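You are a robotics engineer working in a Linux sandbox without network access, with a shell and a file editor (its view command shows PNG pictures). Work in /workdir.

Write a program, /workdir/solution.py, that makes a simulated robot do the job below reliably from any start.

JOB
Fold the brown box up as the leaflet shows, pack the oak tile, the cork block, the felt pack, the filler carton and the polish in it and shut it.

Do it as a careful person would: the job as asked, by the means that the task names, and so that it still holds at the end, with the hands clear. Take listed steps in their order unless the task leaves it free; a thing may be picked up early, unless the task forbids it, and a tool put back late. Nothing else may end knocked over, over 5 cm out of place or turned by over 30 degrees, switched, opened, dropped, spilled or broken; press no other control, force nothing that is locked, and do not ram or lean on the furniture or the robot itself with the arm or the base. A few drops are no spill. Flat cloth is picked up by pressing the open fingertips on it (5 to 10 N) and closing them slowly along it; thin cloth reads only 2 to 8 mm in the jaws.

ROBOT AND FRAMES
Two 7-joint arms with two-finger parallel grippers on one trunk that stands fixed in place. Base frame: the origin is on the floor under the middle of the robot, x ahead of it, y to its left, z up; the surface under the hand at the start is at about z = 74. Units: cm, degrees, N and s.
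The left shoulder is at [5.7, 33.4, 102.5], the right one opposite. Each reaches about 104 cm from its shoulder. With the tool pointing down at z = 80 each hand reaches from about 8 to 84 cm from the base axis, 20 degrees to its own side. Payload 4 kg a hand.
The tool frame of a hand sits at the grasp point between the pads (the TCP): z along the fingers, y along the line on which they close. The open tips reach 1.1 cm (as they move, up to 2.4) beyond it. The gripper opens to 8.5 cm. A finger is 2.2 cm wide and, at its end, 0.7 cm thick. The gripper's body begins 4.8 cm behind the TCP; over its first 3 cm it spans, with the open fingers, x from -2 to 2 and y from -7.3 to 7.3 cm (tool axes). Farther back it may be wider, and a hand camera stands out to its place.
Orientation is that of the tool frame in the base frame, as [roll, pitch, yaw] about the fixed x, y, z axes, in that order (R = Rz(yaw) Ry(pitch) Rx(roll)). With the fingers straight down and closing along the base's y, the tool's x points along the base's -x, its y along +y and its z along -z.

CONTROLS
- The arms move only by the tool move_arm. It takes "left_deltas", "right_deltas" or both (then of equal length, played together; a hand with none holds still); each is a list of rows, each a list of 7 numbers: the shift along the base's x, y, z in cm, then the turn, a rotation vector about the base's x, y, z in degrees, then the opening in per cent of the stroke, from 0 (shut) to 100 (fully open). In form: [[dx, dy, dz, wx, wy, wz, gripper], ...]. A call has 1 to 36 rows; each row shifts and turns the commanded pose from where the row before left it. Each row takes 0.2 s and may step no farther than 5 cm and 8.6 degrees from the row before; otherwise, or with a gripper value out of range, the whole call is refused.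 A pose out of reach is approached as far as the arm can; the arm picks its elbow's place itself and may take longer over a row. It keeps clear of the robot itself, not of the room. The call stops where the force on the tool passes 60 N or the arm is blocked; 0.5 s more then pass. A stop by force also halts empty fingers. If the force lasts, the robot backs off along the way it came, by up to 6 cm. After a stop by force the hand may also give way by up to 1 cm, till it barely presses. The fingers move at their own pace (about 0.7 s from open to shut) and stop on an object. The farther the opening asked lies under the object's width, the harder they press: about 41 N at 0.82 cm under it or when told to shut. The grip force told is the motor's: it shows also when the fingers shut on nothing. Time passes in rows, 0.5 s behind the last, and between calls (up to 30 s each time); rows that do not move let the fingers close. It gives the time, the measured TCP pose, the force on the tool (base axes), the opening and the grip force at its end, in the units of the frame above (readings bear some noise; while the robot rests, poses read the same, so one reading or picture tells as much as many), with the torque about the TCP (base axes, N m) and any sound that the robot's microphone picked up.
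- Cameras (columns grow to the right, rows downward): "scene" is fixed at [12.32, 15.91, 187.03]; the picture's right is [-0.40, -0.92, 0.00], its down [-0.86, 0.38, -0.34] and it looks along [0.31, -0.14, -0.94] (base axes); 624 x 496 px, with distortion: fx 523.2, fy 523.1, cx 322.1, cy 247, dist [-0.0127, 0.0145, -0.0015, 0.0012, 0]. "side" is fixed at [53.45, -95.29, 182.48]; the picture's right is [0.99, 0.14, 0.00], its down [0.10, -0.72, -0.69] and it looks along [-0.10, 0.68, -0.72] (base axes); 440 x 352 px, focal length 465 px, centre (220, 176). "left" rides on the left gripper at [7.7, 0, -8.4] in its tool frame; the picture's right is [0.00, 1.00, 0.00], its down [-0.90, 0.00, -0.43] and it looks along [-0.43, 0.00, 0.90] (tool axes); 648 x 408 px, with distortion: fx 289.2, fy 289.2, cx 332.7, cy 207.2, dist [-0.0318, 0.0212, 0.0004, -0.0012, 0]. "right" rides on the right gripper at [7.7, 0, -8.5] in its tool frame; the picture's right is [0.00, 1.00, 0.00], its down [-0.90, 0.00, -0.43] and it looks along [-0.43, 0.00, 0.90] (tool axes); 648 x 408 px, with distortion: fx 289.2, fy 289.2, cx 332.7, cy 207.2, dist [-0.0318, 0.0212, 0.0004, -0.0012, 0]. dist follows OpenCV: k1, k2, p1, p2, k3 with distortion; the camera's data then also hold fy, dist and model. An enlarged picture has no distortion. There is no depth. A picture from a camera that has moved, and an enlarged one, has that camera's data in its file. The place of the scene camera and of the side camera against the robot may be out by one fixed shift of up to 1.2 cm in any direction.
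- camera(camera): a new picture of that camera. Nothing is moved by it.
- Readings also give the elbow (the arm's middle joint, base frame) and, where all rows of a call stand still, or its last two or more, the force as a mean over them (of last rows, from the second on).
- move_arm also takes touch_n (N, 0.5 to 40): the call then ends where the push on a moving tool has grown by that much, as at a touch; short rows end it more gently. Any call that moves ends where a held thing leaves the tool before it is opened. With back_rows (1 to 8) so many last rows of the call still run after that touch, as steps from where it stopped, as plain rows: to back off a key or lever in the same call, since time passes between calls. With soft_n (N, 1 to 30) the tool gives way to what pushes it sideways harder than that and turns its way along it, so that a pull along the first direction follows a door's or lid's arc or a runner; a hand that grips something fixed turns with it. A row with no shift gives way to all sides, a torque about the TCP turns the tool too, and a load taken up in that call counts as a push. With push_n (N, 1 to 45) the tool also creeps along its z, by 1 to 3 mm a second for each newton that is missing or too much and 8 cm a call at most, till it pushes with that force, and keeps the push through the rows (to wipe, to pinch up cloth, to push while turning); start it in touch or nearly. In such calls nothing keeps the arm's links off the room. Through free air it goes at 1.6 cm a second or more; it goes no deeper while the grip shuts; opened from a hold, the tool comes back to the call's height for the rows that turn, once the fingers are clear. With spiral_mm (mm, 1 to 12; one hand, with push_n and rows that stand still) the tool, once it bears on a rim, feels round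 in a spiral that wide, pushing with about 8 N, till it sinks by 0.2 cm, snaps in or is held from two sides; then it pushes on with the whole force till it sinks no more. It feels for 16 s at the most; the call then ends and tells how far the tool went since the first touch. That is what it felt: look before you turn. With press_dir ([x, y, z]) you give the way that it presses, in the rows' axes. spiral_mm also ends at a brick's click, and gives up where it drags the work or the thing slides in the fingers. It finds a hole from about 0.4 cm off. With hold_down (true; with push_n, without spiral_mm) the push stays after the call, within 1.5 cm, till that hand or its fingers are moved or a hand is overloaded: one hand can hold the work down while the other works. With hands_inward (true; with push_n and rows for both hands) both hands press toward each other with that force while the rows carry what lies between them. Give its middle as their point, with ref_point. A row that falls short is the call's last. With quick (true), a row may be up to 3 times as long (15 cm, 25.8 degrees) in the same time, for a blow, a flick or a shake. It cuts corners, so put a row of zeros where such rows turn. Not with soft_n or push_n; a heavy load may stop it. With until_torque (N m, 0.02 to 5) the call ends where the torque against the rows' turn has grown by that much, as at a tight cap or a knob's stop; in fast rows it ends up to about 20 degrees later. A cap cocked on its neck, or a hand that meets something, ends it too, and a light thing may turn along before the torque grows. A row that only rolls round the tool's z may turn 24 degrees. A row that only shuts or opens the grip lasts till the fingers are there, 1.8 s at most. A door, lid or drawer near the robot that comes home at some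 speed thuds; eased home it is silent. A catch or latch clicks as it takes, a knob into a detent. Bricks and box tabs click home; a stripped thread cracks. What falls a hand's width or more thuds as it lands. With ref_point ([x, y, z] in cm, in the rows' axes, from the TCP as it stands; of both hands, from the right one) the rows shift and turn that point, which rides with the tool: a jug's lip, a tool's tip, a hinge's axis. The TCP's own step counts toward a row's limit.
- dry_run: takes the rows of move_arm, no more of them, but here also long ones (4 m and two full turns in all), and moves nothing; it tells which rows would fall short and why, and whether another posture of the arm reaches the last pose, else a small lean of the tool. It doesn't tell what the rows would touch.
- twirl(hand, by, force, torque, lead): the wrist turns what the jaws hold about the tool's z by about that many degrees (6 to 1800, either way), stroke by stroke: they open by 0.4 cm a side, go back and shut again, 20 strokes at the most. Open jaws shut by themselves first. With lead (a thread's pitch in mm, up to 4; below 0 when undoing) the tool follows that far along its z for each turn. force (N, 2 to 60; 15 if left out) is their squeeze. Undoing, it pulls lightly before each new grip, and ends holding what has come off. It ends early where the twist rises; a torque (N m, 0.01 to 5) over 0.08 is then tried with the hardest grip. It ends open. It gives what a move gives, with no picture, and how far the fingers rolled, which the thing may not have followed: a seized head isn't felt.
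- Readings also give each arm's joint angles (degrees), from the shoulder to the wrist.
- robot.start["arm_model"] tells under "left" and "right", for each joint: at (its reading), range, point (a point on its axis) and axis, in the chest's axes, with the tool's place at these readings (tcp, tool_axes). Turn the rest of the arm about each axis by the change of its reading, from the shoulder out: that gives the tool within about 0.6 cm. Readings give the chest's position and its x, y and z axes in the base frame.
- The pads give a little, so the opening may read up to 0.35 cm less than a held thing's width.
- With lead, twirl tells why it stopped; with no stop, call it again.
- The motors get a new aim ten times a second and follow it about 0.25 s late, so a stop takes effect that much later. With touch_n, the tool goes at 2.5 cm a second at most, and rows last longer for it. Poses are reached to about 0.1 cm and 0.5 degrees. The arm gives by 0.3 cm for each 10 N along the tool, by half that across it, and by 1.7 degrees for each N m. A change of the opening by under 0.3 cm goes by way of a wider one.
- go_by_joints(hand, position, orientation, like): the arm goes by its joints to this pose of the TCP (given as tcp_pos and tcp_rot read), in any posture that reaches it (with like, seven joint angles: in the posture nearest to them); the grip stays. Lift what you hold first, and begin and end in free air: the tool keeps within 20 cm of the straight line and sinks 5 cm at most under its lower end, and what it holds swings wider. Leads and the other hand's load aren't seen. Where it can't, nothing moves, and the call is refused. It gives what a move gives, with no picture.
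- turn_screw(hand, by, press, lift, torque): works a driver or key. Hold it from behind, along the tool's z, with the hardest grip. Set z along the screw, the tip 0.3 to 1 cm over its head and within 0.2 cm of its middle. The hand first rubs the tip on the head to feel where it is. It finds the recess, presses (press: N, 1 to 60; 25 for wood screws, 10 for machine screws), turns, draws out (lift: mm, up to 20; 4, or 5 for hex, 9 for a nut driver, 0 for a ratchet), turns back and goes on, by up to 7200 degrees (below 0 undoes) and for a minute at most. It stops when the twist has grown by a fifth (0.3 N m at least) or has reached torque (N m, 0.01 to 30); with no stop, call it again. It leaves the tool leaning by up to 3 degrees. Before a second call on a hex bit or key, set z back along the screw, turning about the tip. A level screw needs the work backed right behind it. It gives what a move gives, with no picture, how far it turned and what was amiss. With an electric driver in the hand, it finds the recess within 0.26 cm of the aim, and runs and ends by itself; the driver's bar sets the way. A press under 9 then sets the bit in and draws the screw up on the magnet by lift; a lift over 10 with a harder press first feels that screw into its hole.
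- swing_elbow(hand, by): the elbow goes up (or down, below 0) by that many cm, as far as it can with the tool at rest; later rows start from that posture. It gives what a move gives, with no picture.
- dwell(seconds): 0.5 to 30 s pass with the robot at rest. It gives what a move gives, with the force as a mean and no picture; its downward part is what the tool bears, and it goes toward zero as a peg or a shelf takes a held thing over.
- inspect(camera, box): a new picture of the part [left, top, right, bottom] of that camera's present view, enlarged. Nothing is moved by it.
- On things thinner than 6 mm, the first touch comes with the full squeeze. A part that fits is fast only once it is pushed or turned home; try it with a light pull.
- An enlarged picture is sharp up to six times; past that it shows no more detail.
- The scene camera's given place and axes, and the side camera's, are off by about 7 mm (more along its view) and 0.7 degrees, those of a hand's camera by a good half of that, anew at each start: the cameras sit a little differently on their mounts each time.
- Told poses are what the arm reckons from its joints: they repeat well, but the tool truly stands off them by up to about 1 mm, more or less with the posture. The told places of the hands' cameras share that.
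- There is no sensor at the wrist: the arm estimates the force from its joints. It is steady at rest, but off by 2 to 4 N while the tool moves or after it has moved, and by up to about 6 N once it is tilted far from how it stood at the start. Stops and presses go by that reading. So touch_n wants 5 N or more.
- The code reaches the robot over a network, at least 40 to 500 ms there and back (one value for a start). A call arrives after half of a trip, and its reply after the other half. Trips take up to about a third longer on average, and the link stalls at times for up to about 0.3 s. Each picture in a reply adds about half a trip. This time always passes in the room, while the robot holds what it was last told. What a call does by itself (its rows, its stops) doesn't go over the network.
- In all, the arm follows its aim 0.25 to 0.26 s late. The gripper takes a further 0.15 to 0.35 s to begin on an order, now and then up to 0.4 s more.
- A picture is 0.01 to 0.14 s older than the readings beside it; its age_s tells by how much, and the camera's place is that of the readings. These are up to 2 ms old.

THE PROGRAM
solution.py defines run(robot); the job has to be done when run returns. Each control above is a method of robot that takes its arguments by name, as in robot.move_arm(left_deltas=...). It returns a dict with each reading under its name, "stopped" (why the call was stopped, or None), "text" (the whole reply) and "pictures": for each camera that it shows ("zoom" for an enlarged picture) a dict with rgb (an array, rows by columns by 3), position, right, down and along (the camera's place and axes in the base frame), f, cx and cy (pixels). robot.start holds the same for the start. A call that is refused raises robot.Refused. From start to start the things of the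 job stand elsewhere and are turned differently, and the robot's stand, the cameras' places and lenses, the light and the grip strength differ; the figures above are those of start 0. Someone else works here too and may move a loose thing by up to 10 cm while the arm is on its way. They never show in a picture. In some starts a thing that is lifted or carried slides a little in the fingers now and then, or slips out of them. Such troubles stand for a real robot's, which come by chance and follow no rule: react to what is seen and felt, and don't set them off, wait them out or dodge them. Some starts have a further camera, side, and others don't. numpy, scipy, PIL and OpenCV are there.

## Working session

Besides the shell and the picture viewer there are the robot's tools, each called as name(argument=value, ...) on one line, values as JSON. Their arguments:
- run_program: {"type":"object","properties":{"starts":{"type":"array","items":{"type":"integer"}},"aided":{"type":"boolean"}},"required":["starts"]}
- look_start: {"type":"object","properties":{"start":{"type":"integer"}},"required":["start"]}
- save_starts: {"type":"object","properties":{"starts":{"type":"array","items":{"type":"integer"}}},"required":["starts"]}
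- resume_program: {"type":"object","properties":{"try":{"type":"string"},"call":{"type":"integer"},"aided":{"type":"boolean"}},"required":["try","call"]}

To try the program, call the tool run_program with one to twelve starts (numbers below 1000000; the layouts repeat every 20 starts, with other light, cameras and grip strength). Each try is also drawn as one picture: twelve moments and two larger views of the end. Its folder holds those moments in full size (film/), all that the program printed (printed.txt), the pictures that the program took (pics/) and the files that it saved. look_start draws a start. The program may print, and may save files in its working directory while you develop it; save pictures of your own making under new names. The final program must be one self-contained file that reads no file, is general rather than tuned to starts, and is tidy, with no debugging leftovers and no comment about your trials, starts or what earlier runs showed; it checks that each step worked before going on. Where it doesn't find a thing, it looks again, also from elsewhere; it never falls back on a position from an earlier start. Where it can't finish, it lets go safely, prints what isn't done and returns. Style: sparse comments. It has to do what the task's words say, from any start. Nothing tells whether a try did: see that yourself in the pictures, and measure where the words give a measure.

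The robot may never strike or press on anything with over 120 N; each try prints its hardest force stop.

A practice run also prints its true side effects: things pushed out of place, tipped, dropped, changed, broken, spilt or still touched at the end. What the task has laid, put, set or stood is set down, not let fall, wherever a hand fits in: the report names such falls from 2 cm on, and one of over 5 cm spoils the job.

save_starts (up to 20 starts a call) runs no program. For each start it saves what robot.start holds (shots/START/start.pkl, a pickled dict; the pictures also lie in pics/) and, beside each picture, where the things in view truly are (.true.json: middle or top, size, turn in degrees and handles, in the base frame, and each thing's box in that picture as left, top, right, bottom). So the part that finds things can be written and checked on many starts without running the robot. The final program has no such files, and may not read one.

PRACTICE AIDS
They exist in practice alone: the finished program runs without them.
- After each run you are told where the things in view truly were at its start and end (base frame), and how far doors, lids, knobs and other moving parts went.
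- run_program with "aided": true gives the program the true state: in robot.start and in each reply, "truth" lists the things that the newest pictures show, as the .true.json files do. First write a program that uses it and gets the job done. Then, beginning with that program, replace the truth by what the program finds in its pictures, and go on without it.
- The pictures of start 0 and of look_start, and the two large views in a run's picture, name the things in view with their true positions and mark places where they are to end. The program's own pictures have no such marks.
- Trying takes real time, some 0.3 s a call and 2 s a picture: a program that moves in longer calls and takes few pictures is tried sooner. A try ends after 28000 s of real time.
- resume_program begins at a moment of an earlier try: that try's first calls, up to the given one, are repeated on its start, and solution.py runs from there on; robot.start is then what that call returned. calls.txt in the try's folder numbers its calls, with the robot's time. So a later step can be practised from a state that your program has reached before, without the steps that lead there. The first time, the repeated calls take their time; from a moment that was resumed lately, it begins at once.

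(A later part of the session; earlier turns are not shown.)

```bash
cd /workdir && ls && wc -l geo.py vis.py rig.py plan.py job.py dev.py mk.py && cat geo.py vis.py
```

```text
dev.py
fake.py
fitk.py
fks.py
geo.py
job.py
last.py
lifts.py
mk.py
mont.py
my
pics
plan.py
rep.py
rig.py
runs
saved.pkl
shots
solution.py
start0
util.py
vis.py
  171 geo.py
  194 vis.py
  216 rig.py
  213 plan.py
  381 job.py
  106 dev.py
   11 mk.py
 1292 total
from collections import namedtuple
from functools import cached_property, partial

import cv2
import numpy as np
from scipy.optimize import least_squares
from scipy.spatial import cKDTree
from scipy.spatial.transform import Rotation as Rot

HANDS = ('left', 'right')
OTHER = {'left': 'right', 'right': 'left'}
OUTWARD = {'left': 1.0, 'right': -1.0}
TABLE = 74.0

# The box's frame lies on the table under the middle of its floor: U leads away from the robot, V toward the lid.
U, V, UP = np.eye(3)
SIDES = {-1: 'near', 1: 'far'}
CARD = 0.3
SIDE_U, WING_U = 10.15, 9.7
EAR_V, WALL_V, LID_V, FLAP_V, INNER_EDGE = 10.32, 10.66, 15.55, 35.85, 20.9
WALL, LID, WING, FLAP = 4.9, 20.3, 4.1, 3.95


class Trouble(Exception):
    pass


def turn(vec):
    return Rot.from_rotvec(np.asarray(vec, float), degrees=True).as_matrix()


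def rotvec(R):
    return Rot.from_matrix(R).as_rotvec(degrees=True)


def unit(v):
    return np.asarray(v, float) / (np.linalg.norm(v, axis=-1, keepdims=True) + 1e-12)


def dot(a, b):
    return (a * b).sum(-1)


def excess(value, limit):
    return np.maximum(0, value - limit)


def at_height(point, z):
    return np.append(point[:2], z)


def rotvec_between(a, b):
    axis = np.cross(a, b)
    size = np.linalg.norm(axis)
    return axis * np.degrees(np.arctan2(size, a @ b)) / max(size, 1e-12)


def cos(deg):
    return np.cos(np.radians(deg))


def sin(deg):
    return np.sin(np.radians(deg))


def heading(deg):
    return np.array([cos(deg), sin(deg), 0.0])


def bearing(v):
    return np.degrees(np.arctan2(v[1], v[0]))


def wrap(deg, period=360):
    return (deg + period / 2) % period - period / 2


def grid(*axes):
    return np.stack(np.meshgrid(*axes, indexing='ij'), -1).reshape(-1, len(axes)).astype(float)


def placed(points, pose):
    """Points of a thing in the base frame, at a pose (x, y, yaw) on the table or at an array of poses."""
    x, y, yaw = np.moveaxis(np.asarray(pose, float), -1, 0)[..., None]
    u, v, z = np.asarray(points, float).T
    c, s = cos(yaw), sin(yaw)
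    return np.stack([x + c * u - s * v, y + s * u + c * v, TABLE + z + 0 * x], -1)


def mirrored(*half):
    return list(half) + [(-u, v) for u, v in half[::-1]]


# Each panel: its parent, the way outward from its crease, the crease's place along that way, and its flat outline.
PANELS = {
    'floor': (None, V, 0.0, mirrored((SIDE_U, -WALL_V), (SIDE_U, WALL_V))),
    'front wall': ('floor', -V, WALL_V, mirrored((10.3, -WALL_V), (10.3, -15.54))),
    'wall top': ('front wall', -V, 15.54, mirrored((10.3, -15.54), (10.3, -16.24))),
    'inner wall': ('wall top', -V, 16.24, mirrored((9.9, -16.24), (9.57, -INNER_EDGE), (7.3, -INNER_EDGE), (7.1, -21.2),
                                                   (4.2, -21.2), (4.0, -INNER_EDGE))),
    'back wall': ('floor', V, WALL_V, mirrored((SIDE_U, WALL_V), (SIDE_U, LID_V))),
    'lid': ('back wall', V, LID_V, mirrored((WING_U, LID_V), (WING_U, FLAP_V))),
    'flap': ('lid', V, FLAP_V, mirrored((9.2, FLAP_V), (8.05, FLAP_V + FLAP))),
    **{f'{name} {part}': (parent, out, crease, [(side * u, v) for u, v in outline])
       for side, name in SIDES.items() for part, parent, out, crease, outline in (
           ('side', 'floor', side * U, SIDE_U, [(SIDE_U, -EAR_V), (15.07, -EAR_V), (15.07, EAR_V), (SIDE_U, EAR_V)]),
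           ('front ear', name + ' side', -V, EAR_V, [(10.55, -EAR_V), (14.9, -EAR_V), (14.9, -14.25), (13.9, -16.3), (10.55, -16.3)]),
           ('back ear', name + ' side', V, EAR_V, [(10.55, EAR_V), (14.9, EAR_V), (14.9, 13.9), (13.9, 15.9), (10.55, 15.9)]),
           ('wing', 'lid', side * U, WING_U, [(WING_U, 16.2), (10.7, 16.3), (12.0, 17.5), (13.0, 19.0), (13.8, 20.6),
                                              (13.8, 33.45), (WING_U, 35.1)]))},
}


def rim(outline, spacing=0.8):
    """Points along an outline, and the way outward at each."""
    corners = np.array([(u, v, 0.0) for u, v in outline])
    ahead = np.roll(corners, -1, 0)
    sense = np.sign(np.cross(corners, ahead)[:, 2].sum())
    points, normals = [], []
    for a, b in zip(corners, ahead):
        count = round(np.linalg.norm(b - a) / spacing)
        points += [a + (b - a) * (k + 0.5) / count for k in range(count)]
        normals += [sense * np.cross(unit(b - a), UP)] * count
    return np.array(points), np.array(normals)


def field(outline, spacing=2.5):
    """Points along an outline and spread over what it encloses."""
    low, high = np.min(outline, 0), np.max(outline, 0)
    inner = grid(*[np.arange(a + 1.5, b - 1, spacing) for a, b in zip(low, high)], [0])
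    return np.vstack([rim(outline, 1.2)[0], inner])


CORNERS = {name: np.array([(u, v, 0.0) for u, v in panel[3]]) for name, panel in PANELS.items()}
RIMS = {name: rim(panel[3]) for name, panel in PANELS.items()}
FIELDS = {name: field(panel[3]) for name, panel in PANELS.items()}


def frames(bends):
    """The turn and the shift that take each panel's middle plane from the flat blank to its folded place."""
    found = {None: (np.eye(3), CARD / 2 * UP)}
    for name, (parent, out, crease, _) in PANELS.items():
        R, t = found[parent]
        bent = R @ turn(bends[name] * np.cross(out, UP))
        found[name] = bent, t + crease * (R - bent) @ out
    del found[None]
    return found


def folded(parts, bends):
    return [parts[name] @ R.T + t for name, (R, t) in frames(bends).items()]


# The things to pack, in their order: length, width and height, and a place in the box (u, v, heading of the length).
SIZES = {'oak tile': (7.5, 4.4, 1.8), 'cork block': (6.3, 4.1, 1.9), 'felt pack': (5.4, 5.4, 1.8),
         'filler carton': (8.0, 3.0, 1.7), 'polish': (5.3, 5.3, 1.9)}
SLOTS = {'oak tile': (-4.4, 4.1, 0), 'cork block': (0.0, -3.4, 90), 'felt pack': (-5.55, -3.2, 0),
         'filler carton': (4.2, 4.5, 0), 'polish': (5.55, -3.2, 0)}
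ROUND = 'polish'
LEAFLET = grid(np.linspace(0, 1, 14) ** 1.5, np.linspace(-1, 1, 44)) @ [[15.7, 0, 25.5], [0, 21.5, 0]]


def top_rim(name, size, outset=0.0):
    """Points round a thing's top face, that far outside its edge."""
    if name == ROUND:
        ring = np.array([heading(a) for a in range(0, 360, 15)])
    else:
        ring = np.array([turn(a * UP) @ [1, s, 0] for a in (0, 90, 180, 270) for s in np.linspace(-0.85, 0.85, 6)])
    return ring * (np.array(size) / 2 + outset) + size[2] * UP




# Tints run between two ends, as print or shade mixes in.
TINTS = {'oak tile': ((-0.02, 0.11, 0.2), (0.0, 0.08, -0.05)), 'cork block': ((0.09, -0.15, 0.05), (0.11, -0.18, -0.2)),
         'felt pack': ((-0.58, -0.04, -0.25), (-0.28, 0.11, 0.22)), 'filler carton': ((0.65, 0.09, -0.65), (0.2, 0.15, 0.0)),
         'polish': ((-0.11, 0.14, 0.45), (-0.07, 0.03, 0.1)), 'card': ((0.0, 0.0, 0.1), (0.03, -0.05, -1.2)),
         'table': ((-0.36, 0.14, -0.1), (-0.34, 0.08, -1.2)), 'grey': ((-0.15, 0.24, 0.3), (-0.15, 0.2, -2.0))}
TINT_SPREAD = np.array([0.04, 0.035, 0.2], np.float32)
TABLE_TINT = np.array([-0.35, 0.13, -0.2])
CAMERA_LEEWAY = np.array([0.7, 0.7, 1.5, 0.7, 0.7, 0.7])


class View:
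    """A picture. Its tint is log(R/G), log(B/G) and log G, each less that of the card."""

    def __init__(self, camera, picture, offsets):
        self.camera, self.offsets = camera, offsets
        self.position = np.array(picture['position'], float)
        self.axes = np.array([picture[key] for key in ('right', 'down', 'along')], float).T
        self.focal = np.array([picture['f'], picture.get('fy') or picture['f']])
        self.centre = np.array([picture['cx'], picture['cy']])
        self.lens = np.zeros(5) if picture.get('dist') is None else picture['dist']
        log = np.log(cv2.GaussianBlur(np.asarray(picture['rgb'], np.float32), (0, 0), 0.7) + 4)
        tint = np.dstack([log[..., 0] - log[..., 1], log[..., 2] - log[..., 1], log[..., 1]])
        some = tint[::4, ::4][tint[::4, ::4, 2] > 4.2]
        table, card = some[some[:, 0] < -0.12] - TABLE_TINT, some[(some[:, 0] > 0.03) & (some[:, 1] < -0.09)]
        sample = table if len(table) > min(800, len(card)) else card
        self.tint = tint - np.median(sample if len(sample) else tint.reshape(-1, 3), 0).astype(np.float32)
        red, blue, light = cv2.split(self.tint)
        self.table = ((red < -0.25) & (light > -1.2)).astype(np.float32)
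        self.card = ((red > -0.08) & (red < 0.3) & (blue < 0.06) & (light > -1.5)).astype(np.float32)
        self.white = ((np.abs(red + 0.12) < 0.07) & (blue > 0.1) & (light > -0.15)).astype(np.float32)

    @cached_property
    def likeness(self):
        """For each of TINTS, how much each pixel looks like it rather than like the others, from 0 to 1."""
        nearness = {}
        for name, ends in TINTS.items():
            a, b = np.float32(ends) / TINT_SPREAD
            off = self.tint / TINT_SPREAD - a
            off -= np.clip(off @ (b - a) / ((b - a) @ (b - a)), 0, 1)[..., None] * (b - a)
            nearness[name] = np.exp(-2 * np.linalg.norm(off, axis=2))
        total = sum(nearness.values()) + np.float32(0.001)
        return {name: near / total for name, near in nearness.items()}

    def project(self, points, offset=None):
        offset = self.offsets[self.camera] if offset is None else offset
        seen = ((points - self.position) @ self.axes - offset[:3]) @ turn(offset[3:])
        x, y = np.moveaxis(np.clip(seen[..., :2] / np.maximum(seen[..., 2:], 0.5), -3, 3), -1, 0)
        k1, k2, p1, p2, k3 = self.lens
        r2 = np.minimum(x * x + y * y, 2.2)
        scale = 1 + r2 * (k1 + r2 * (k2 + r2 * k3))
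        bent = [x * scale + 2 * p1 * x * y + p2 * (r2 + 2 * x * x), y * scale + 2 * p2 * x * y + p1 * (r2 + 2 * y * y)]
        return np.stack(bent, -1) * self.focal + self.centre

    def read(self, image, points):
        return pick(image, self.project(points))

    def silhouette(self, pose, bends):
        mask = np.zeros(self.card.shape, np.uint8)
        for name, (R, t) in frames(bends).items():
            points = np.vstack([CORNERS[name], RIMS[name][0]]) @ R.T + t
            points = placed(np.vstack([points + CARD / 2 * R[:, 2], points - CARD / 2 * R[:, 2]]), pose)
            seen = (points - self.position) @ self.axes
            points = points[np.abs(seen[:, :2]).max(1) < 3 * seen[:, 2]]
            if len(points) > 2:
                cv2.fillConvexPoly(mask, cv2.convexHull(np.int32(8 * self.project(points))), 1, shift=3)
        return mask.astype(np.float32)

    def edges(self, pose, bends, span):
        """Finds where card gives way to table within span cm of the box's outline.

        Gives the flat points, the pixels found for them, the normals in the picture and a weight (0 where none was found).
        """
        flat, points, tangents, normals = {}, [], [], []
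        for name, (R, t) in frames(bends).items():
            p, n = RIMS[name]
            spin = turn(pose[2] * UP) @ R
            sight = (self.position - placed(p @ R.T + t, pose)) @ spin
            flat[name] = p - CARD / 2 * np.sign(sight[:, 2:] * (sight * n).sum(1, keepdims=True)) * UP
            points.append(placed(flat[name] @ R.T + t, pose))
            tangents.append(np.cross(n, UP) @ spin.T)
            normals.append(n @ spin.T)
        points = np.vstack(points)
        pixels = self.project(points)
        normal = (self.project(points + 0.1 * np.vstack(tangents)) - pixels)[:, ::-1] * [1, -1]
        normal *= np.sign((normal * (self.project(points + 0.1 * np.vstack(normals)) - pixels)).sum(1, keepdims=True))
        normal /= np.linalg.norm(normal, axis=1, keepdims=True) + 1e-9
        scale = self.focal[0] / np.maximum((points - self.position) @ self.axes[:, 2], 8)
        steps = np.arange(-30, 31)
        red = pick(self.tint[..., 0] + 0.17, pixels[:, None] + steps[:, None] * normal[:, None]) - 0.17
        card, table = [pick(image, pixels[:, None] + steps[:, None] * normal[:, None]) > 0.9 for image in (self.card, self.table)]
        fall = (red[:, 2:-4] - red[:, 4:-2]) * card[:, :-6] * table[:, 6:] * (np.abs(steps[3:-3]) <= 1 + span * scale[:, None])
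        best = fall.argmax(1)
        window = np.take_along_axis(red, best[:, None] + np.arange(7), 1)
        share = np.clip((window - window[:, -1:]) / np.maximum(window[:, :1] - window[:, -1:], 0.1), 0, 1)
        found = (fall.max(1) > 0.06) & (pick(self.silhouette(pose, bends), pixels[:, None] + [[2], [4]] * normal[:, None]).max(1) < 0.5)
        return flat, pixels + (steps[best] - 0.8 + share.sum(1))[:, None] * normal, normal, found / (0.4 + 0.05 * scale)


def pick(image, pixels):
    flat = np.ascontiguousarray(pixels, np.float32).reshape(-1, pixels.shape[-2], 2)
    parts = [cv2.remap(image, flat[k:k + 30000], None, cv2.INTER_LINEAR) for k in range(0, len(flat), 30000)]
    return np.concatenate(parts).reshape(pixels.shape[:-1] + image.shape[2:])


def search(score, pose, span, step, finest=0.1):
    """The pose with the highest score within span of a pose, on ever finer grids."""
    span, step = np.array(span, float), np.array(step, float)
    while True:
        poses = pose + grid(*[np.arange(-round(a / b), round(a / b) + 1) * b for a, b in zip(span, step)])
        scores = np.concatenate([score(poses[k:k + 2000]) for k in range(0, len(poses), 2000)])
        pose = poses[scores.argmax()]
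        if step[0] <= finest:
            return pose, scores.max()
        span, step = step, step / 3


def locate_box(views, pose, bends, span):
    """A coarse pose: the one at which the panels cover most card and least table."""
    points = np.vstack(folded({name: p - 0.5 * n for name, (p, n) in RIMS.items()}, bends))[::4]
    images = [view.card - 2 * view.table for view in views]
    return search(lambda poses: sum(view.read(image, placed(points, poses)).mean(1) for view, image in zip(views, images)),
                  pose, span, (2.5, 2.5, 7.5), 0.3)[0]


def locate_bend(views, pose, bends, name):
    """A panel's coarse bend: the one, near to that expected, at which the box covers most card and least table."""
    middle = placed(folded(CORNERS, bends)[list(PANELS).index(name)], pose).mean(0)
    images = [(view.card - view.table) * np.float32(np.linalg.norm(middle - view.position) / view.focal[0]) ** 2 for view in views]

    def area(bend):
        return sum((view.silhouette(pose, {**bends, name: bend}) * image).sum() for view, image in zip(views, images))
    return max(np.arange(0.0, 115, 6), key=lambda bend: area(bend) - 0.08 * abs(bend - bends[name]))


def fit_box(views, pose, bends, calibrate=False):
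    """Fits the outline to the pictures, with the cameras' offsets if asked. Gives the pose, the bends and the edge points' number."""
    slack, bends = [name for name, bend in bends.items() if bend], dict(bends)
    offsets = views[0].offsets
    cameras = sorted({view.camera for view in views}) if calibrate else []
    prior = np.concatenate([pose, [bends[name] for name in slack], np.zeros(6 * len(cameras))])
    leeway = np.concatenate([[1, 1, 2], [4] * len(slack)] + [CAMERA_LEEWAY * (0.55 if c in HANDS else 1) for c in cameras])

    def unpack(x):
        bends.update(zip(slack, x[3:]))
        offsets.update(zip(cameras, x[3 + len(slack):].reshape(-1, 6).copy()))
        return x[:3]

    def misses(x):
        pose = unpack(x)
        where = frames(bends)
        parts = []
        for view, (flat, pixels, normal, weight) in zip(views, found):
            points = np.vstack([flat[name] @ R.T + t for name, (R, t) in where.items()])[weight > 0]
            miss = ((view.project(placed(points, pose)) - pixels[weight > 0]) * normal[weight > 0]).sum(1) * weight[weight > 0]
            parts.append(0.4 * miss / (1 + miss ** 2) ** 0.3)
        return np.concatenate(parts + [(x - prior) / leeway])
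    x = np.concatenate([prior[:3 + len(slack)]] + [offsets[c] for c in cameras])
    for span in (2.5, 1.2, 0.5, 0.25):
        found = [view.edges(unpack(x), bends, span) for view in views]
        result = least_squares(misses, x, x_scale=leeway, max_nfev=8)
        x = result.x
    return unpack(x), bends, sum(np.count_nonzero(edge[3]) for edge in found)


def locate_leaflet(views, box_pose):
    """The leaflet's pose: white paper above its foot, bare table before the foot and beside it."""
    paper = LEAFLET[::5] * [0.94, 0.96, 0.94] + [0.3, 0, 0.5]
    foot, before = grid([0.4], np.linspace(-20.5, 20.5, 40), [0.65]), grid([-0.6], np.linspace(-21, 21, 40), [0])
    beside = grid(np.linspace(0, 0.4, 8), [-1, 1]) @ [[15.7, 0, 25.5], [0, 22.5, 0]]

    def score(poses):
        return sum(weight * view.read(view.white, placed(points, poses)).mean(1) for view in views
                   for weight, points in ((1, paper), (1, foot), (-1, before), (-0.5, beside)))
    return search(score, np.append(placed([[24, 0, 0]], box_pose)[0, :2], box_pose[2]), (12, 21, 30), (1, 3, 3), 0.2)[0]


def locate_thing(view, name, size, pose, span, level=0.0):
    """The pose of a thing that lies at that level within span cm of a pose, and a score up to 1."""
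    inner = np.vstack([top_rim(name, size, inset) for inset in (-0.15, -0.45, -1.0)])
    outer = np.vstack([top_rim(name, size, outset) for outset in (0.15, 0.45)])
    around = top_rim(name, size, 1.2)
    own, ground = view.likeness[name], view.likeness['table'] + view.likeness['card']

    def score(poses, every=1):
        def read(image, points, height=level):
            return view.read(image, placed(points[::every] + height * UP, poses))
        spill = np.minimum(read(own, outer), read(own, outer, level - size[2]))
        return (read(own, inner).mean(1) - spill.mean(1)) * np.minimum(1, 2.5 * read(ground, around).mean(1))
    turns = name != ROUND
    pose = search(lambda poses: score(poses, 5), pose, (span, span, 90 * turns), (1.2, 1.2, 30), 1.2)[0]
    pose = search(lambda poses: score(poses, 2), pose, (2.4, 2.4, 90 * turns), (0.6, 0.6, 10), 0.6)[0]
    return search(score, pose, (0.6, 0.6, 9 * turns), (0.2, 0.2, 3), 0.05)
```

```bash
cd /workdir && cat rig.py
```

```text
TIP, TIP_TO_WRIST, STROKE = 2.4, 33.4, 8.5
UPPER_ARM, FOREARM, REACH = 42.1, 31.4, 71.0
JOINT_STIFFNESS, TOOL_STIFFNESS = 1e5, 30.0
EASY_JOINTS = np.array([[-150, 12, -150, 0, -150, 22, -152], [150, 115, 150, 137, 150, 108, 152]])
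SWIVELS = {32: 0, 52: 4, 12: 4, -12: 10}
CRUISE = 9.0
PAD = grid([-1.1, 1.1], [-0.72, 0.72], [0])
# Spheres round the shut hand: place from the finger tips in tool axes, radius, and the share of the opening that moves it.
HAND_SHAPE = np.array([[x, side * y, z, r, side / 2] for side in (-1, 1) for x, y, z, r in (
    (0.55, 0.35, -0.5, 0.6), (-0.55, 0.35, -0.5, 0.6), (0.45, 0.7, -1.6, 0.8), (-0.45, 0.7, -1.6, 0.8),
    (0, 0.8, -3.3, 1.4), (0, 1.5, -5.6, 2))] + [
    [0, 4, -9, 2.5, 0], [0, -4, -9, 2.5, 0], [0, 0, -11, 4, 0], [7.7, 0, -11.5, 2.6, 0], [0, 0, -16, 4.4, 0],
    [5.5, 2.8, -18.5, 2.8, 0], [5.5, -2.8, -18.5, 2.8, 0], [0, 0, -22, 4.6, 0], [0, 0, -28, 4.8, 0], [0, 0, -33.4, 5.8, 0]])

Goal = namedtuple('Goal', 'tip attitude opening swivel')


def attitude(cam, lean=(0.0, 0.0)):
    """Fingers down, the camera toward the heading cam, the wrist leaning by the level vector lean (degrees)."""
    x = heading(cam)
    return turn([-lean[1], lean[0], 0]) @ np.column_stack([x, [x[1], -x[0], 0], -UP])


def leading_point(A, way):
    """The lowest point of the pads' edge that leads when they go that way."""
    corners = PAD @ A.T
    a, b = corners[np.argsort(corners @ way)[2:]]
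    share = np.clip(0.5 + (a[2] - b[2]) / 0.3, 0, 1)
    return a + share * (b - a)


def sole(A):
    return (PAD @ A.T)[:, 2].min()


def shortening(opening):
    """How far the finger tips draw back from their shut place at that opening."""
    return 5.69 - np.sqrt(5.715 ** 2 - (opening / 2 - 0.55) ** 2)


def gap(a, b):
    """The least room between two sets of spheres."""
    apart = np.linalg.norm(a[..., :, None, :3] - b[..., None, :, :3], axis=-1)
    return (apart - a[..., :, None, 3] - b[..., None, :, 3]).min()


class Arm:
    """An arm's geometry. Its swivel is the elbow's angle round the line from shoulder to wrist: 0 is up, outward is positive."""

    def __init__(self, hand, start):
        self.shoulder = np.array(start['arm_model'][hand]['point'][0]) * [1, 1, 0] + start['chest position']
        self.mirror = np.array([1, OUTWARD[hand], 1])

    def elbow_axes(self, wrist):
        line = unit(wrist - self.shoulder)
        out = unit(np.cross(UP, line))
        return line, np.cross(line, out), self.mirror[1] * out

    def swivel(self, elbow, wrist):
        return bearing([axis @ (elbow - self.shoulder) for axis in self.elbow_axes(wrist)[1:]])

    def compliance(self, elbow, wrist, tip):
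        """How far the finger tips give, in cm per newton."""
        upper = unit(elbow - self.shoulder)
        axes = [UP, unit(np.cross(UP, upper)), upper, unit(np.cross(upper, wrist - elbow))]
        J = np.cross(axes, [tip - self.shoulder] * 3 + [tip - elbow])
        return J.T @ J / JOINT_STIFFNESS + np.eye(3) / TOOL_STIFFNESS

    def posture(self, tip, R, opening, swivel):
        """The joint angles, their strain (0 is easy) and the spheres round the arm, at a pose or at an array of poses."""
        opening, swivel = np.asarray(opening, float)[..., None], np.asarray(swivel, float)[..., None]
        wrist = tip - TIP_TO_WRIST * R[..., 2]
        stretch = np.linalg.norm(wrist - self.shoulder, axis=-1)
        line, up, out = self.elbow_axes(wrist)
        along = np.minimum((stretch ** 2 + UPPER_ARM ** 2 - FOREARM ** 2) / (2 * stretch), UPPER_ARM - 0.01)[..., None]
        elbow = self.shoulder + along * line + np.sqrt(UPPER_ARM ** 2 - along ** 2) * (cos(swivel) * up + sin(swivel) * out)
        joints, (x, y, z) = [], np.eye(3)
        for link in unit([elbow - self.shoulder, wrist - elbow, R[..., 2]]) * self.mirror:
            joints += [np.arctan2(dot(link, y), dot(link, x)), np.arccos(dot(link, z))]
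            y, z = unit(np.cross(z, link)), link
            x = np.cross(y, z)
        back = -R[..., 0] * self.mirror
        joints = np.degrees(np.stack([-joints[0], *joints[1:], np.arctan2(dot(back, y), dot(back, x))], -1))
        strain = 30 * excess(stretch, REACH) + excess(stretch, REACH - 5) + 4 * np.abs(joints - np.clip(joints, *EASY_JOINTS)).sum(-1)
        moves = HAND_SHAPE[:, 4]
        local = HAND_SHAPE[:, :3] + (opening * moves)[..., None] * V - (shortening(opening) * (moves != 0))[..., None] * UP
        links = np.stack([elbow + s * (end - elbow) for end in (wrist, self.shoulder) for s in (0.0, 0.25, 0.5, 0.75)], -2)
        centres = np.concatenate([tip[..., None, :] + local @ np.swapaxes(R, -1, -2), links], -2)
        radii = np.broadcast_to(np.append(HAND_SHAPE[:, 3], [5.8] * 8), centres.shape[:-1])
        return joints, strain, np.concatenate([centres, radii[..., None]], -1)


class Rig:
    """Both hands, moved by the point of their shut finger tips in the frame of the box."""

    def __init__(self, robot):
        self.robot = robot
        self.last = robot.start
        self.arm = {hand: Arm(hand, robot.start) for hand in HANDS}
        self.aim = {hand: self.measured(hand) for hand in HANDS}
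        self.opening = dict.fromkeys(HANDS, STROKE)
        self.pose = np.array([52.0, -5.0, 0.0])
        self.clicks = 0

    @property
    def axes(self):
        return turn(self.pose[2] * UP)

    def to_base(self, p):
        return at_height(self.pose, TABLE) + np.asarray(p, float) @ self.axes.T

    def to_box(self, p):
        return (p - at_height(self.pose, TABLE)) @ self.axes

    def reading(self, hand, name):
        return np.array(self.last[f'{hand}_{name}'], float)

    def measured(self, hand):
        return self.reading(hand, 'tcp_pos'), Rot.from_euler('xyz', self.reading(hand, 'tcp_rot'), degrees=True).as_matrix()

    def limb(self, hand):
        """The elbow, the wrist and the finger tips in the base frame."""
        p, R = self.measured(hand)
        return self.reading(hand, 'elbow'), p + (TIP - TIP_TO_WRIST) * R[:, 2], p + TIP * R[:, 2]

    def tip(self, hand):
        return self.to_box(self.limb(hand)[2])

    def aimed(self, hand):
        p, R = self.aim[hand]
        return self.to_box(p + TIP * R[:, 2])

    def att(self, hand):
        return self.axes.T @ self.aim[hand][1]

    def swivel(self, hand):
        return self.arm[hand].swivel(*self.limb(hand)[:2])

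    def force(self, hand):
        return self.reading(hand, 'wrist_force') @ self.axes

    def give(self, hand):
        return self.axes.T @ self.arm[hand].compliance(*self.limb(hand)) @ self.axes

    def grips(self, hand):
        return self.reading(hand, 'gripper_force') > 6 and self.reading(hand, 'width') > 0.12

    def posture(self, hand, tip, A, opening, swivel):
        return self.arm[hand].posture(self.to_base(tip), self.axes @ A, opening, swivel)

    def call(self, control, **arguments):
        try:
            reply = getattr(self.robot, control)(**arguments)
        except self.robot.Refused as refusal:
            raise Trouble(f'{control} was refused: {refusal}') from refusal
        self.clicks += str(reply.get('heard')).count('click')
        if 'left_tcp_pos' in reply:
            self.last = reply
        return reply

    def move(self, ways, step=3.0, rest=0, **options):
        """Runs each hand through its waypoints (tip, attitude, opening), of which the last two may be left out."""
        rows = {hand: [] for hand in ways}
        now = {hand: (*self.aim[hand], self.opening[hand]) for hand in ways}
        for i in range(max(map(len, ways.values())) + rest):
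            legs, count = {}, 1
            for hand, way in ways.items():
                point = way[min(i, len(way) - 1)]
                tip, A, opening = ((point if isinstance(point, tuple) else (point,)) + (None, None))[:3]
                p0, R0, opening0 = now[hand]
                R = R0 if A is None else self.axes @ A
                now[hand] = self.to_base(tip) - TIP * R[:, 2], R, opening0 if opening is None else float(np.clip(opening, 0, STROKE))
                shift, spin = now[hand][0] - p0, rotvec(R @ R0.T)
                count = max(count, int(np.ceil(max(np.linalg.norm(shift) / step, np.linalg.norm(spin) / 8.4))))
                legs[hand] = np.append(shift, spin)
            for hand in ways:
                rows[hand] += [(legs[hand] / count).round(6).tolist() + [100 * now[hand][2] / STROKE]] * count
        for k in range(0, max(map(len, rows.values())), 36):
            part = {hand: rows[hand][k:k + 36] for hand in ways}
            reply = self.call('move_arm', **{hand + '_deltas': part[hand] for hand in ways}, **options)
            self.opening.update({hand: part[hand][-1][6] * STROKE / 100 for hand in ways})
            if reply['stopped'] or any('out of reach' in key for key in reply):
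                self.aim.update({hand: self.measured(hand) for hand in (HANDS if reply['stopped'] else ways)})
                if reply['stopped'] and 'touch_n' in options:
                    return
                raise Trouble(reply['stopped'] or 'a place is out of reach')
        self.aim.update({hand: now[hand][:2] for hand in ways})

    def wait_until(self, moment):
        if moment - self.last['time_s'] > 0.5:
            self.call('dwell', seconds=moment - self.last['time_s'])

    def go_by_joints(self, hand, tip, A, swivel):
        R = self.axes @ A
        p = self.to_base(tip) - TIP * R[:, 2]
        self.call('go_by_joints', hand=hand, position=p.tolist(), like=self.posture(hand, tip, A, 0, swivel)[0].tolist(),
                  orientation=Rot.from_matrix(R).as_euler('xyz', degrees=True).tolist())
        self.aim[hand] = p, R

    def set_elbow(self, hand, swivel):
        """Swings the elbow round in stages, so that the tool hardly leaves its place."""
        now = self.swivel(hand)
        if abs(swivel - now) > 12:
            for stage in np.linspace(now, swivel, int(abs(swivel - now) / 32) + 2)[1:]:
                self.go_by_joints(hand, self.aimed(hand), self.att(hand), stage)

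    def unwind(self, hand):
        """Takes the arm to a high posture with all its joints far from their limits."""
        self.go_by_joints(hand, self.to_box(self.arm[hand].shoulder + [40, 0, 2]), self.axes.T @ attitude(-90 * OUTWARD[hand]), 0)

    def rise(self, hands=HANDS, height=CRUISE):
        ways = {hand: [self.tip(hand), at_height(self.tip(hand), height)] for hand in hands if self.aimed(hand)[2] < height - 0.5}
        if ways:
            self.move(ways, step=4.0)
```

```bash
cd /workdir && cat plan.py
```

```text
Thing = namedtuple('Thing', 'pose size level')
Option = namedtuple('Option', 'cost poses detail', defaults=[None])
Choice = namedtuple('Choice', 'cost hand poses detail swivel spheres room')


class Bench(Rig):
    """Keeps track of what is on the table, and finds ways for the arms among it."""

    def __init__(self, robot):
        super().__init__(robot)
        self.offsets = {camera: np.zeros(6) for camera in robot.start['pictures']}
        self.views = [View(camera, picture, self.offsets) for camera, picture in robot.start['pictures'].items()]
        self.bends = dict.fromkeys(PANELS, 0.0)
        self.things = {}
        self.in_sight = set()
        self.leaflet = None

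    def take_views(self):
        self.views = [View(camera, self.call('camera', camera=camera)['pictures'][camera], self.offsets) for camera in self.offsets]

    def find_box(self, span=(12.5, 12.5, 37.5)):
        """Tells whether the box is in the pictures."""
        guess = locate_box(self.views, self.pose, self.bends, span)
        guesses = [self.pose] + [guess] * bool(np.any(np.abs(guess - self.pose) > [1.2, 1.2, 3]))
        pose, bends, count = max((fit_box(self.views, guess, self.bends) for guess in guesses), key=lambda fit: fit[2])
        if count > 50:
            self.pose, self.bends = pose, bends
        return count > 50

    def find_thing(self, name, span=13):
        known = self.things.get(name)
        pose, span = (known.pose, span) if known else (self.pose, 70)
        size, best = SIZES[name], 0.55
        self.in_sight.discard(name)
        for view in self.views:
            found, score = locate_thing(view, name, size, pose, span)
            level = CARD * bool(np.all(np.abs(self.to_box(found)[:2]) < SIDE_U))
            if level:
                found, score = locate_thing(view, name, size, found, 0, level)
            steepness = unit(view.position - at_height(found, TABLE))[2]
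            score *= np.interp(steepness, [0.3, 0.6, 0.9], [0.5, 0.85, 1]) * (1.15 if view.camera in HANDS else 0.9)
            if score > best:
                best, self.things[name] = score, Thing(found, size, level)
                self.in_sight.add(name)

    def look(self, expected=None):
        """Finds the box and the things anew, with the bends of the panels that were worked on. Tells whether anything has moved."""
        pose, things = self.pose, dict(self.things)
        self.take_views()
        self.bends.update(expected or {})
        for name in expected or {}:
            self.bends[name] = locate_bend(self.views, self.pose, self.bends, name)
        if not self.find_box() and not self.find_box((35, 35, 60)):
            raise Trouble('the box is not to be seen')
        for name in SIZES:
            self.find_thing(name)
        return (np.any(np.abs(self.pose - pose) > [1, 1, 3])
                or any(np.linalg.norm(self.things[name].pose[:2] - thing.pose[:2]) > 2 for name, thing in things.items()))

    def survey(self):
        """Looks at the blank with the hands turned two ways, which also tells how the cameras sit on their mounts."""
        before = None
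        for cam in (90, 0, 90, 0, None):
            if self.find_box((22.5, 35, 45)):
                self.leaflet = locate_leaflet(self.views, self.pose)
                place = fit_box([view for view in self.views if view.camera not in HANDS], self.pose, self.bends)[0]
                if before and np.all(np.abs(place - before[0]) < [0.6, 0.6, 1]):
                    self.pose = fit_box(before[1] + self.views, self.pose, self.bends, calibrate=True)[0]
                    break
                before = place, self.views
            if cam is None:
                raise Trouble('the box blank is not to be found')
            self.go_to(self.plan({'left': self.lookouts('left', cam)}, lambda hand, _: self.lookouts(hand, cam)))
            self.take_views()
        self.leaflet = locate_leaflet(before[1] + self.views, self.pose)
        for self.views in (before[1], self.views):
            for name in SIZES:
                self.find_thing(name, 70)

    def obstacles(self, box=True, but=None):
        """Points in the base frame on the leaflet, the things and, if asked, the box's raised panels."""
        parts = [np.zeros((1, 3))]
        if self.leaflet is not None:
            parts.append(placed(LEAFLET - 0.5 * U, self.leaflet))
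        for name, (pose, size, level) in self.things.items():
            if name != but:
                top = np.vstack([top_rim(name, size, inset) for inset in (0, -1, -2)])
                parts.append(placed(np.vstack([top, top - UP]) + level * UP, pose))
        if box:
            points = np.vstack(folded(FIELDS, self.bends))
            parts.append(placed(points[points[:, 2] > 1], self.pose))
        return np.vstack(parts)

    def rank(self, hand, options, obstacles):
        """Weighs each option with each place of the elbow, and sorts them."""
        tips, attitudes, openings = (np.array([[pose[k] for pose in option.poses] for option in options]) for k in range(3))
        tree, choices = cKDTree(obstacles), []
        for swivel, dislike in SWIVELS.items():
            joints, strain, spheres = self.posture(hand, tips, attitudes, openings, swivel)
            room = (tree.query(spheres[..., :3], distance_upper_bound=8)[0] - spheres[..., 3]).min(-1)
            roll = np.abs(joints[:, 0, 6] - self.reading(hand, 'joint angles')[6])
            wound = np.ptp(joints, axis=1).max(-1) > 300
            costs = (strain + 40 * excess(0.8, room)).max(1) + dislike + 0.03 * roll + 100 * wound
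            choices += [Choice(option.cost + cost, hand, option.poses, option.detail, swivel, shape.reshape(-1, 4), least)
                        for option, cost, shape, least in zip(options, costs, spheres, room.min(1))]
        return sorted(choices, key=lambda choice: choice.cost)

    def plan(self, works, helps, obstacles=None):
        """Picks one of the hands' options in works, and one for the other hand from helps(hand, detail), that go together."""
        obstacles = self.obstacles(box=False) if obstacles is None else obstacles
        least, best, helpers = np.inf, None, {}
        for hand, options in works.items():
            for work in self.rank(hand, options, obstacles)[:30]:
                if work.cost > least:
                    break
                key = hand, str(work.detail)
                if key not in helpers:
                    helpers[key] = self.rank(OTHER[hand], helps(OTHER[hand], work.detail), self.obstacles())
                for helper in helpers[key]:
                    if work.cost + helper.cost > least:
                        break
                    room = gap(work.spheres, helper.spheres)
                    cost = work.cost + helper.cost + 15 * excess(3, room) + excess(7, room)
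                    if cost < least:
                        least, best = cost, (work, helper)
        return best

    @staticmethod
    def lookouts(hand, cam=90):
        """Places over the hand's own end of the box."""
        return [Option(0.3 * (abs(u) + v), [(np.array([u, 6 + OUTWARD[hand] * (16 + v), 18.0]), attitude(-OUTWARD[hand] * cam), 0)])
                for u in (6, 0, -6, -12) for v in (0, 8, 16)]

    def route(self, hand, goal, roll, count, bulge, obstacles):
        """A way to a goal that bulges aside and goes over the obstacles: its cost, its waypoints and the arm's spheres."""
        share = np.linspace(0, 1, count)[:, None]
        p, A = self.aimed(hand), self.att(hand)
        tips = p + share * (goal.tip - p) + np.sqrt(sin(180 * share).clip(0)) * bulge
        attitudes = turn(share * rotvec_between(A[:, 2], goal.attitude[:, 2])) @ A @ turn(share * roll * UP)
        swivels = np.linspace(self.swivel(hand), goal.swivel, count)
        spheres = self.posture(hand, tips, attitudes, max(goal.opening, self.opening[hand]), swivels)[2][:, :len(HAND_SHAPE) - 3, None]
        near = np.linalg.norm(spheres[..., :2] - obstacles[:, :2], axis=-1) < spheres[..., 3] + 4
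        need = tips[:, 2] + (near * (obstacles[:, 2] + 2 + spheres[..., 3] - spheres[..., 2])).max((1, 2))
        raised = np.where(need > tips[:, 2], need, 0)
        tips[:, 2] = np.max([need, np.append(raised[1:], 0), np.append(0, raised[:-1])], 0)
        _, strain, spheres = self.posture(hand, tips, attitudes, goal.opening, swivels)
        cost = strain.max() + 0.3 * np.linalg.norm(bulge) + 0.3 * tips[:, 2].max()
        return cost, [(tip, A, goal.opening) for tip, A in zip(tips, attitudes)] + [goal.tip], spheres

    def travel(self, goals):
        rolls, count = {}, 4
        for hand, goal in goals.items():
            A = self.att(hand)
            tilt = rotvec_between(A[:, 2], goal.attitude[:, 2])
            roll = bearing(goal.attitude[:, 0] @ turn(tilt) @ A)
            wanted = OUTWARD[hand] * (self.posture(hand, *goal)[0][6] - self.reading(hand, 'joint angles')[6])
            rolls[hand] = roll + 360 * round((wanted - roll) / 360)
            rows = max(np.linalg.norm([*tilt, rolls[hand]]) / 8.2, np.linalg.norm(goal.tip - self.aimed(hand)) / 3.5)
            count = max(count, int(rows) + 2)
        obstacles = self.obstacles()
        routes = [[self.route(hand, goals[hand], rolls[hand], count, np.array([u, OUTWARD[hand] * v, 0]), obstacles)
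                   for u, v in ((0, 0), (0, 8), (-8, 0), (8, 0), (-8, 10), (0, 18))] for hand in HANDS]
        left, right = min(((a, b) for a in routes[0] for b in routes[1]),
                          key=lambda pair: pair[0][0] + pair[1][0] + 10 * excess(4, gap(pair[0][2][1:-1], pair[1][2][1:-1])))
        self.move({'left': left[1], 'right': right[1]}, step=4.8)

    def reach(self, goals):
        """Takes both hands to their goals through free air."""
        self.rise()
        for hand in HANDS:
            self.settle(hand)
            joints = self.reading(hand, 'joint angles')
            if joints[5] < 0 or (joints[1] < 0 and abs(joints[0]) > 45):
                self.rise([hand], 24)
                self.unwind(hand)
        self.travel(goals)
        for hand, goal in goals.items():
            self.set_elbow(hand, goal.swivel)
            self.settle(hand)

    def settle(self, hand):
        """In free air, takes the hand's measured pose for its aim if the two have come apart."""
        (p, R), (q, S) = self.aim[hand], self.measured(hand)
        if np.linalg.norm(p - q) > 0.5 or np.linalg.norm(rotvec(R @ S.T)) > 2:
            self.aim[hand] = q, S

    def go_to(self, choices):
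        self.reach({choice.hand: Goal(*choice.poses[0], choice.swivel) for choice in choices})

    def take_places(self, plan):
        """Goes to the first poses of what plan() picks and looks; plans anew if something was moved meanwhile."""
        for _ in range(4):
            choices = plan()
            self.go_to(choices)
            if not self.look():
                return choices
        raise Trouble('things keep moving')

    def let_go(self):
        """Sets down or frees whatever the hands hold, and lifts them off the work."""
        for hand in HANDS:
            try:
                if self.grips(hand):
                    width = self.reading(hand, 'width')
                    if width > 1.4:
                        self.move({hand: [at_height(self.tip(hand), -1)]}, step=0.5, touch_n=8)
                    self.move({hand: [(self.tip(hand), None, width + 1.2)]}, rest=4)
                self.move({hand: [self.tip(hand), self.tip(hand) - 3 * self.att(hand)[:, 2]]})
                self.rise([hand])
            except Trouble as trouble:
                print(f'The {hand} hand did not get clear: {trouble}')
```

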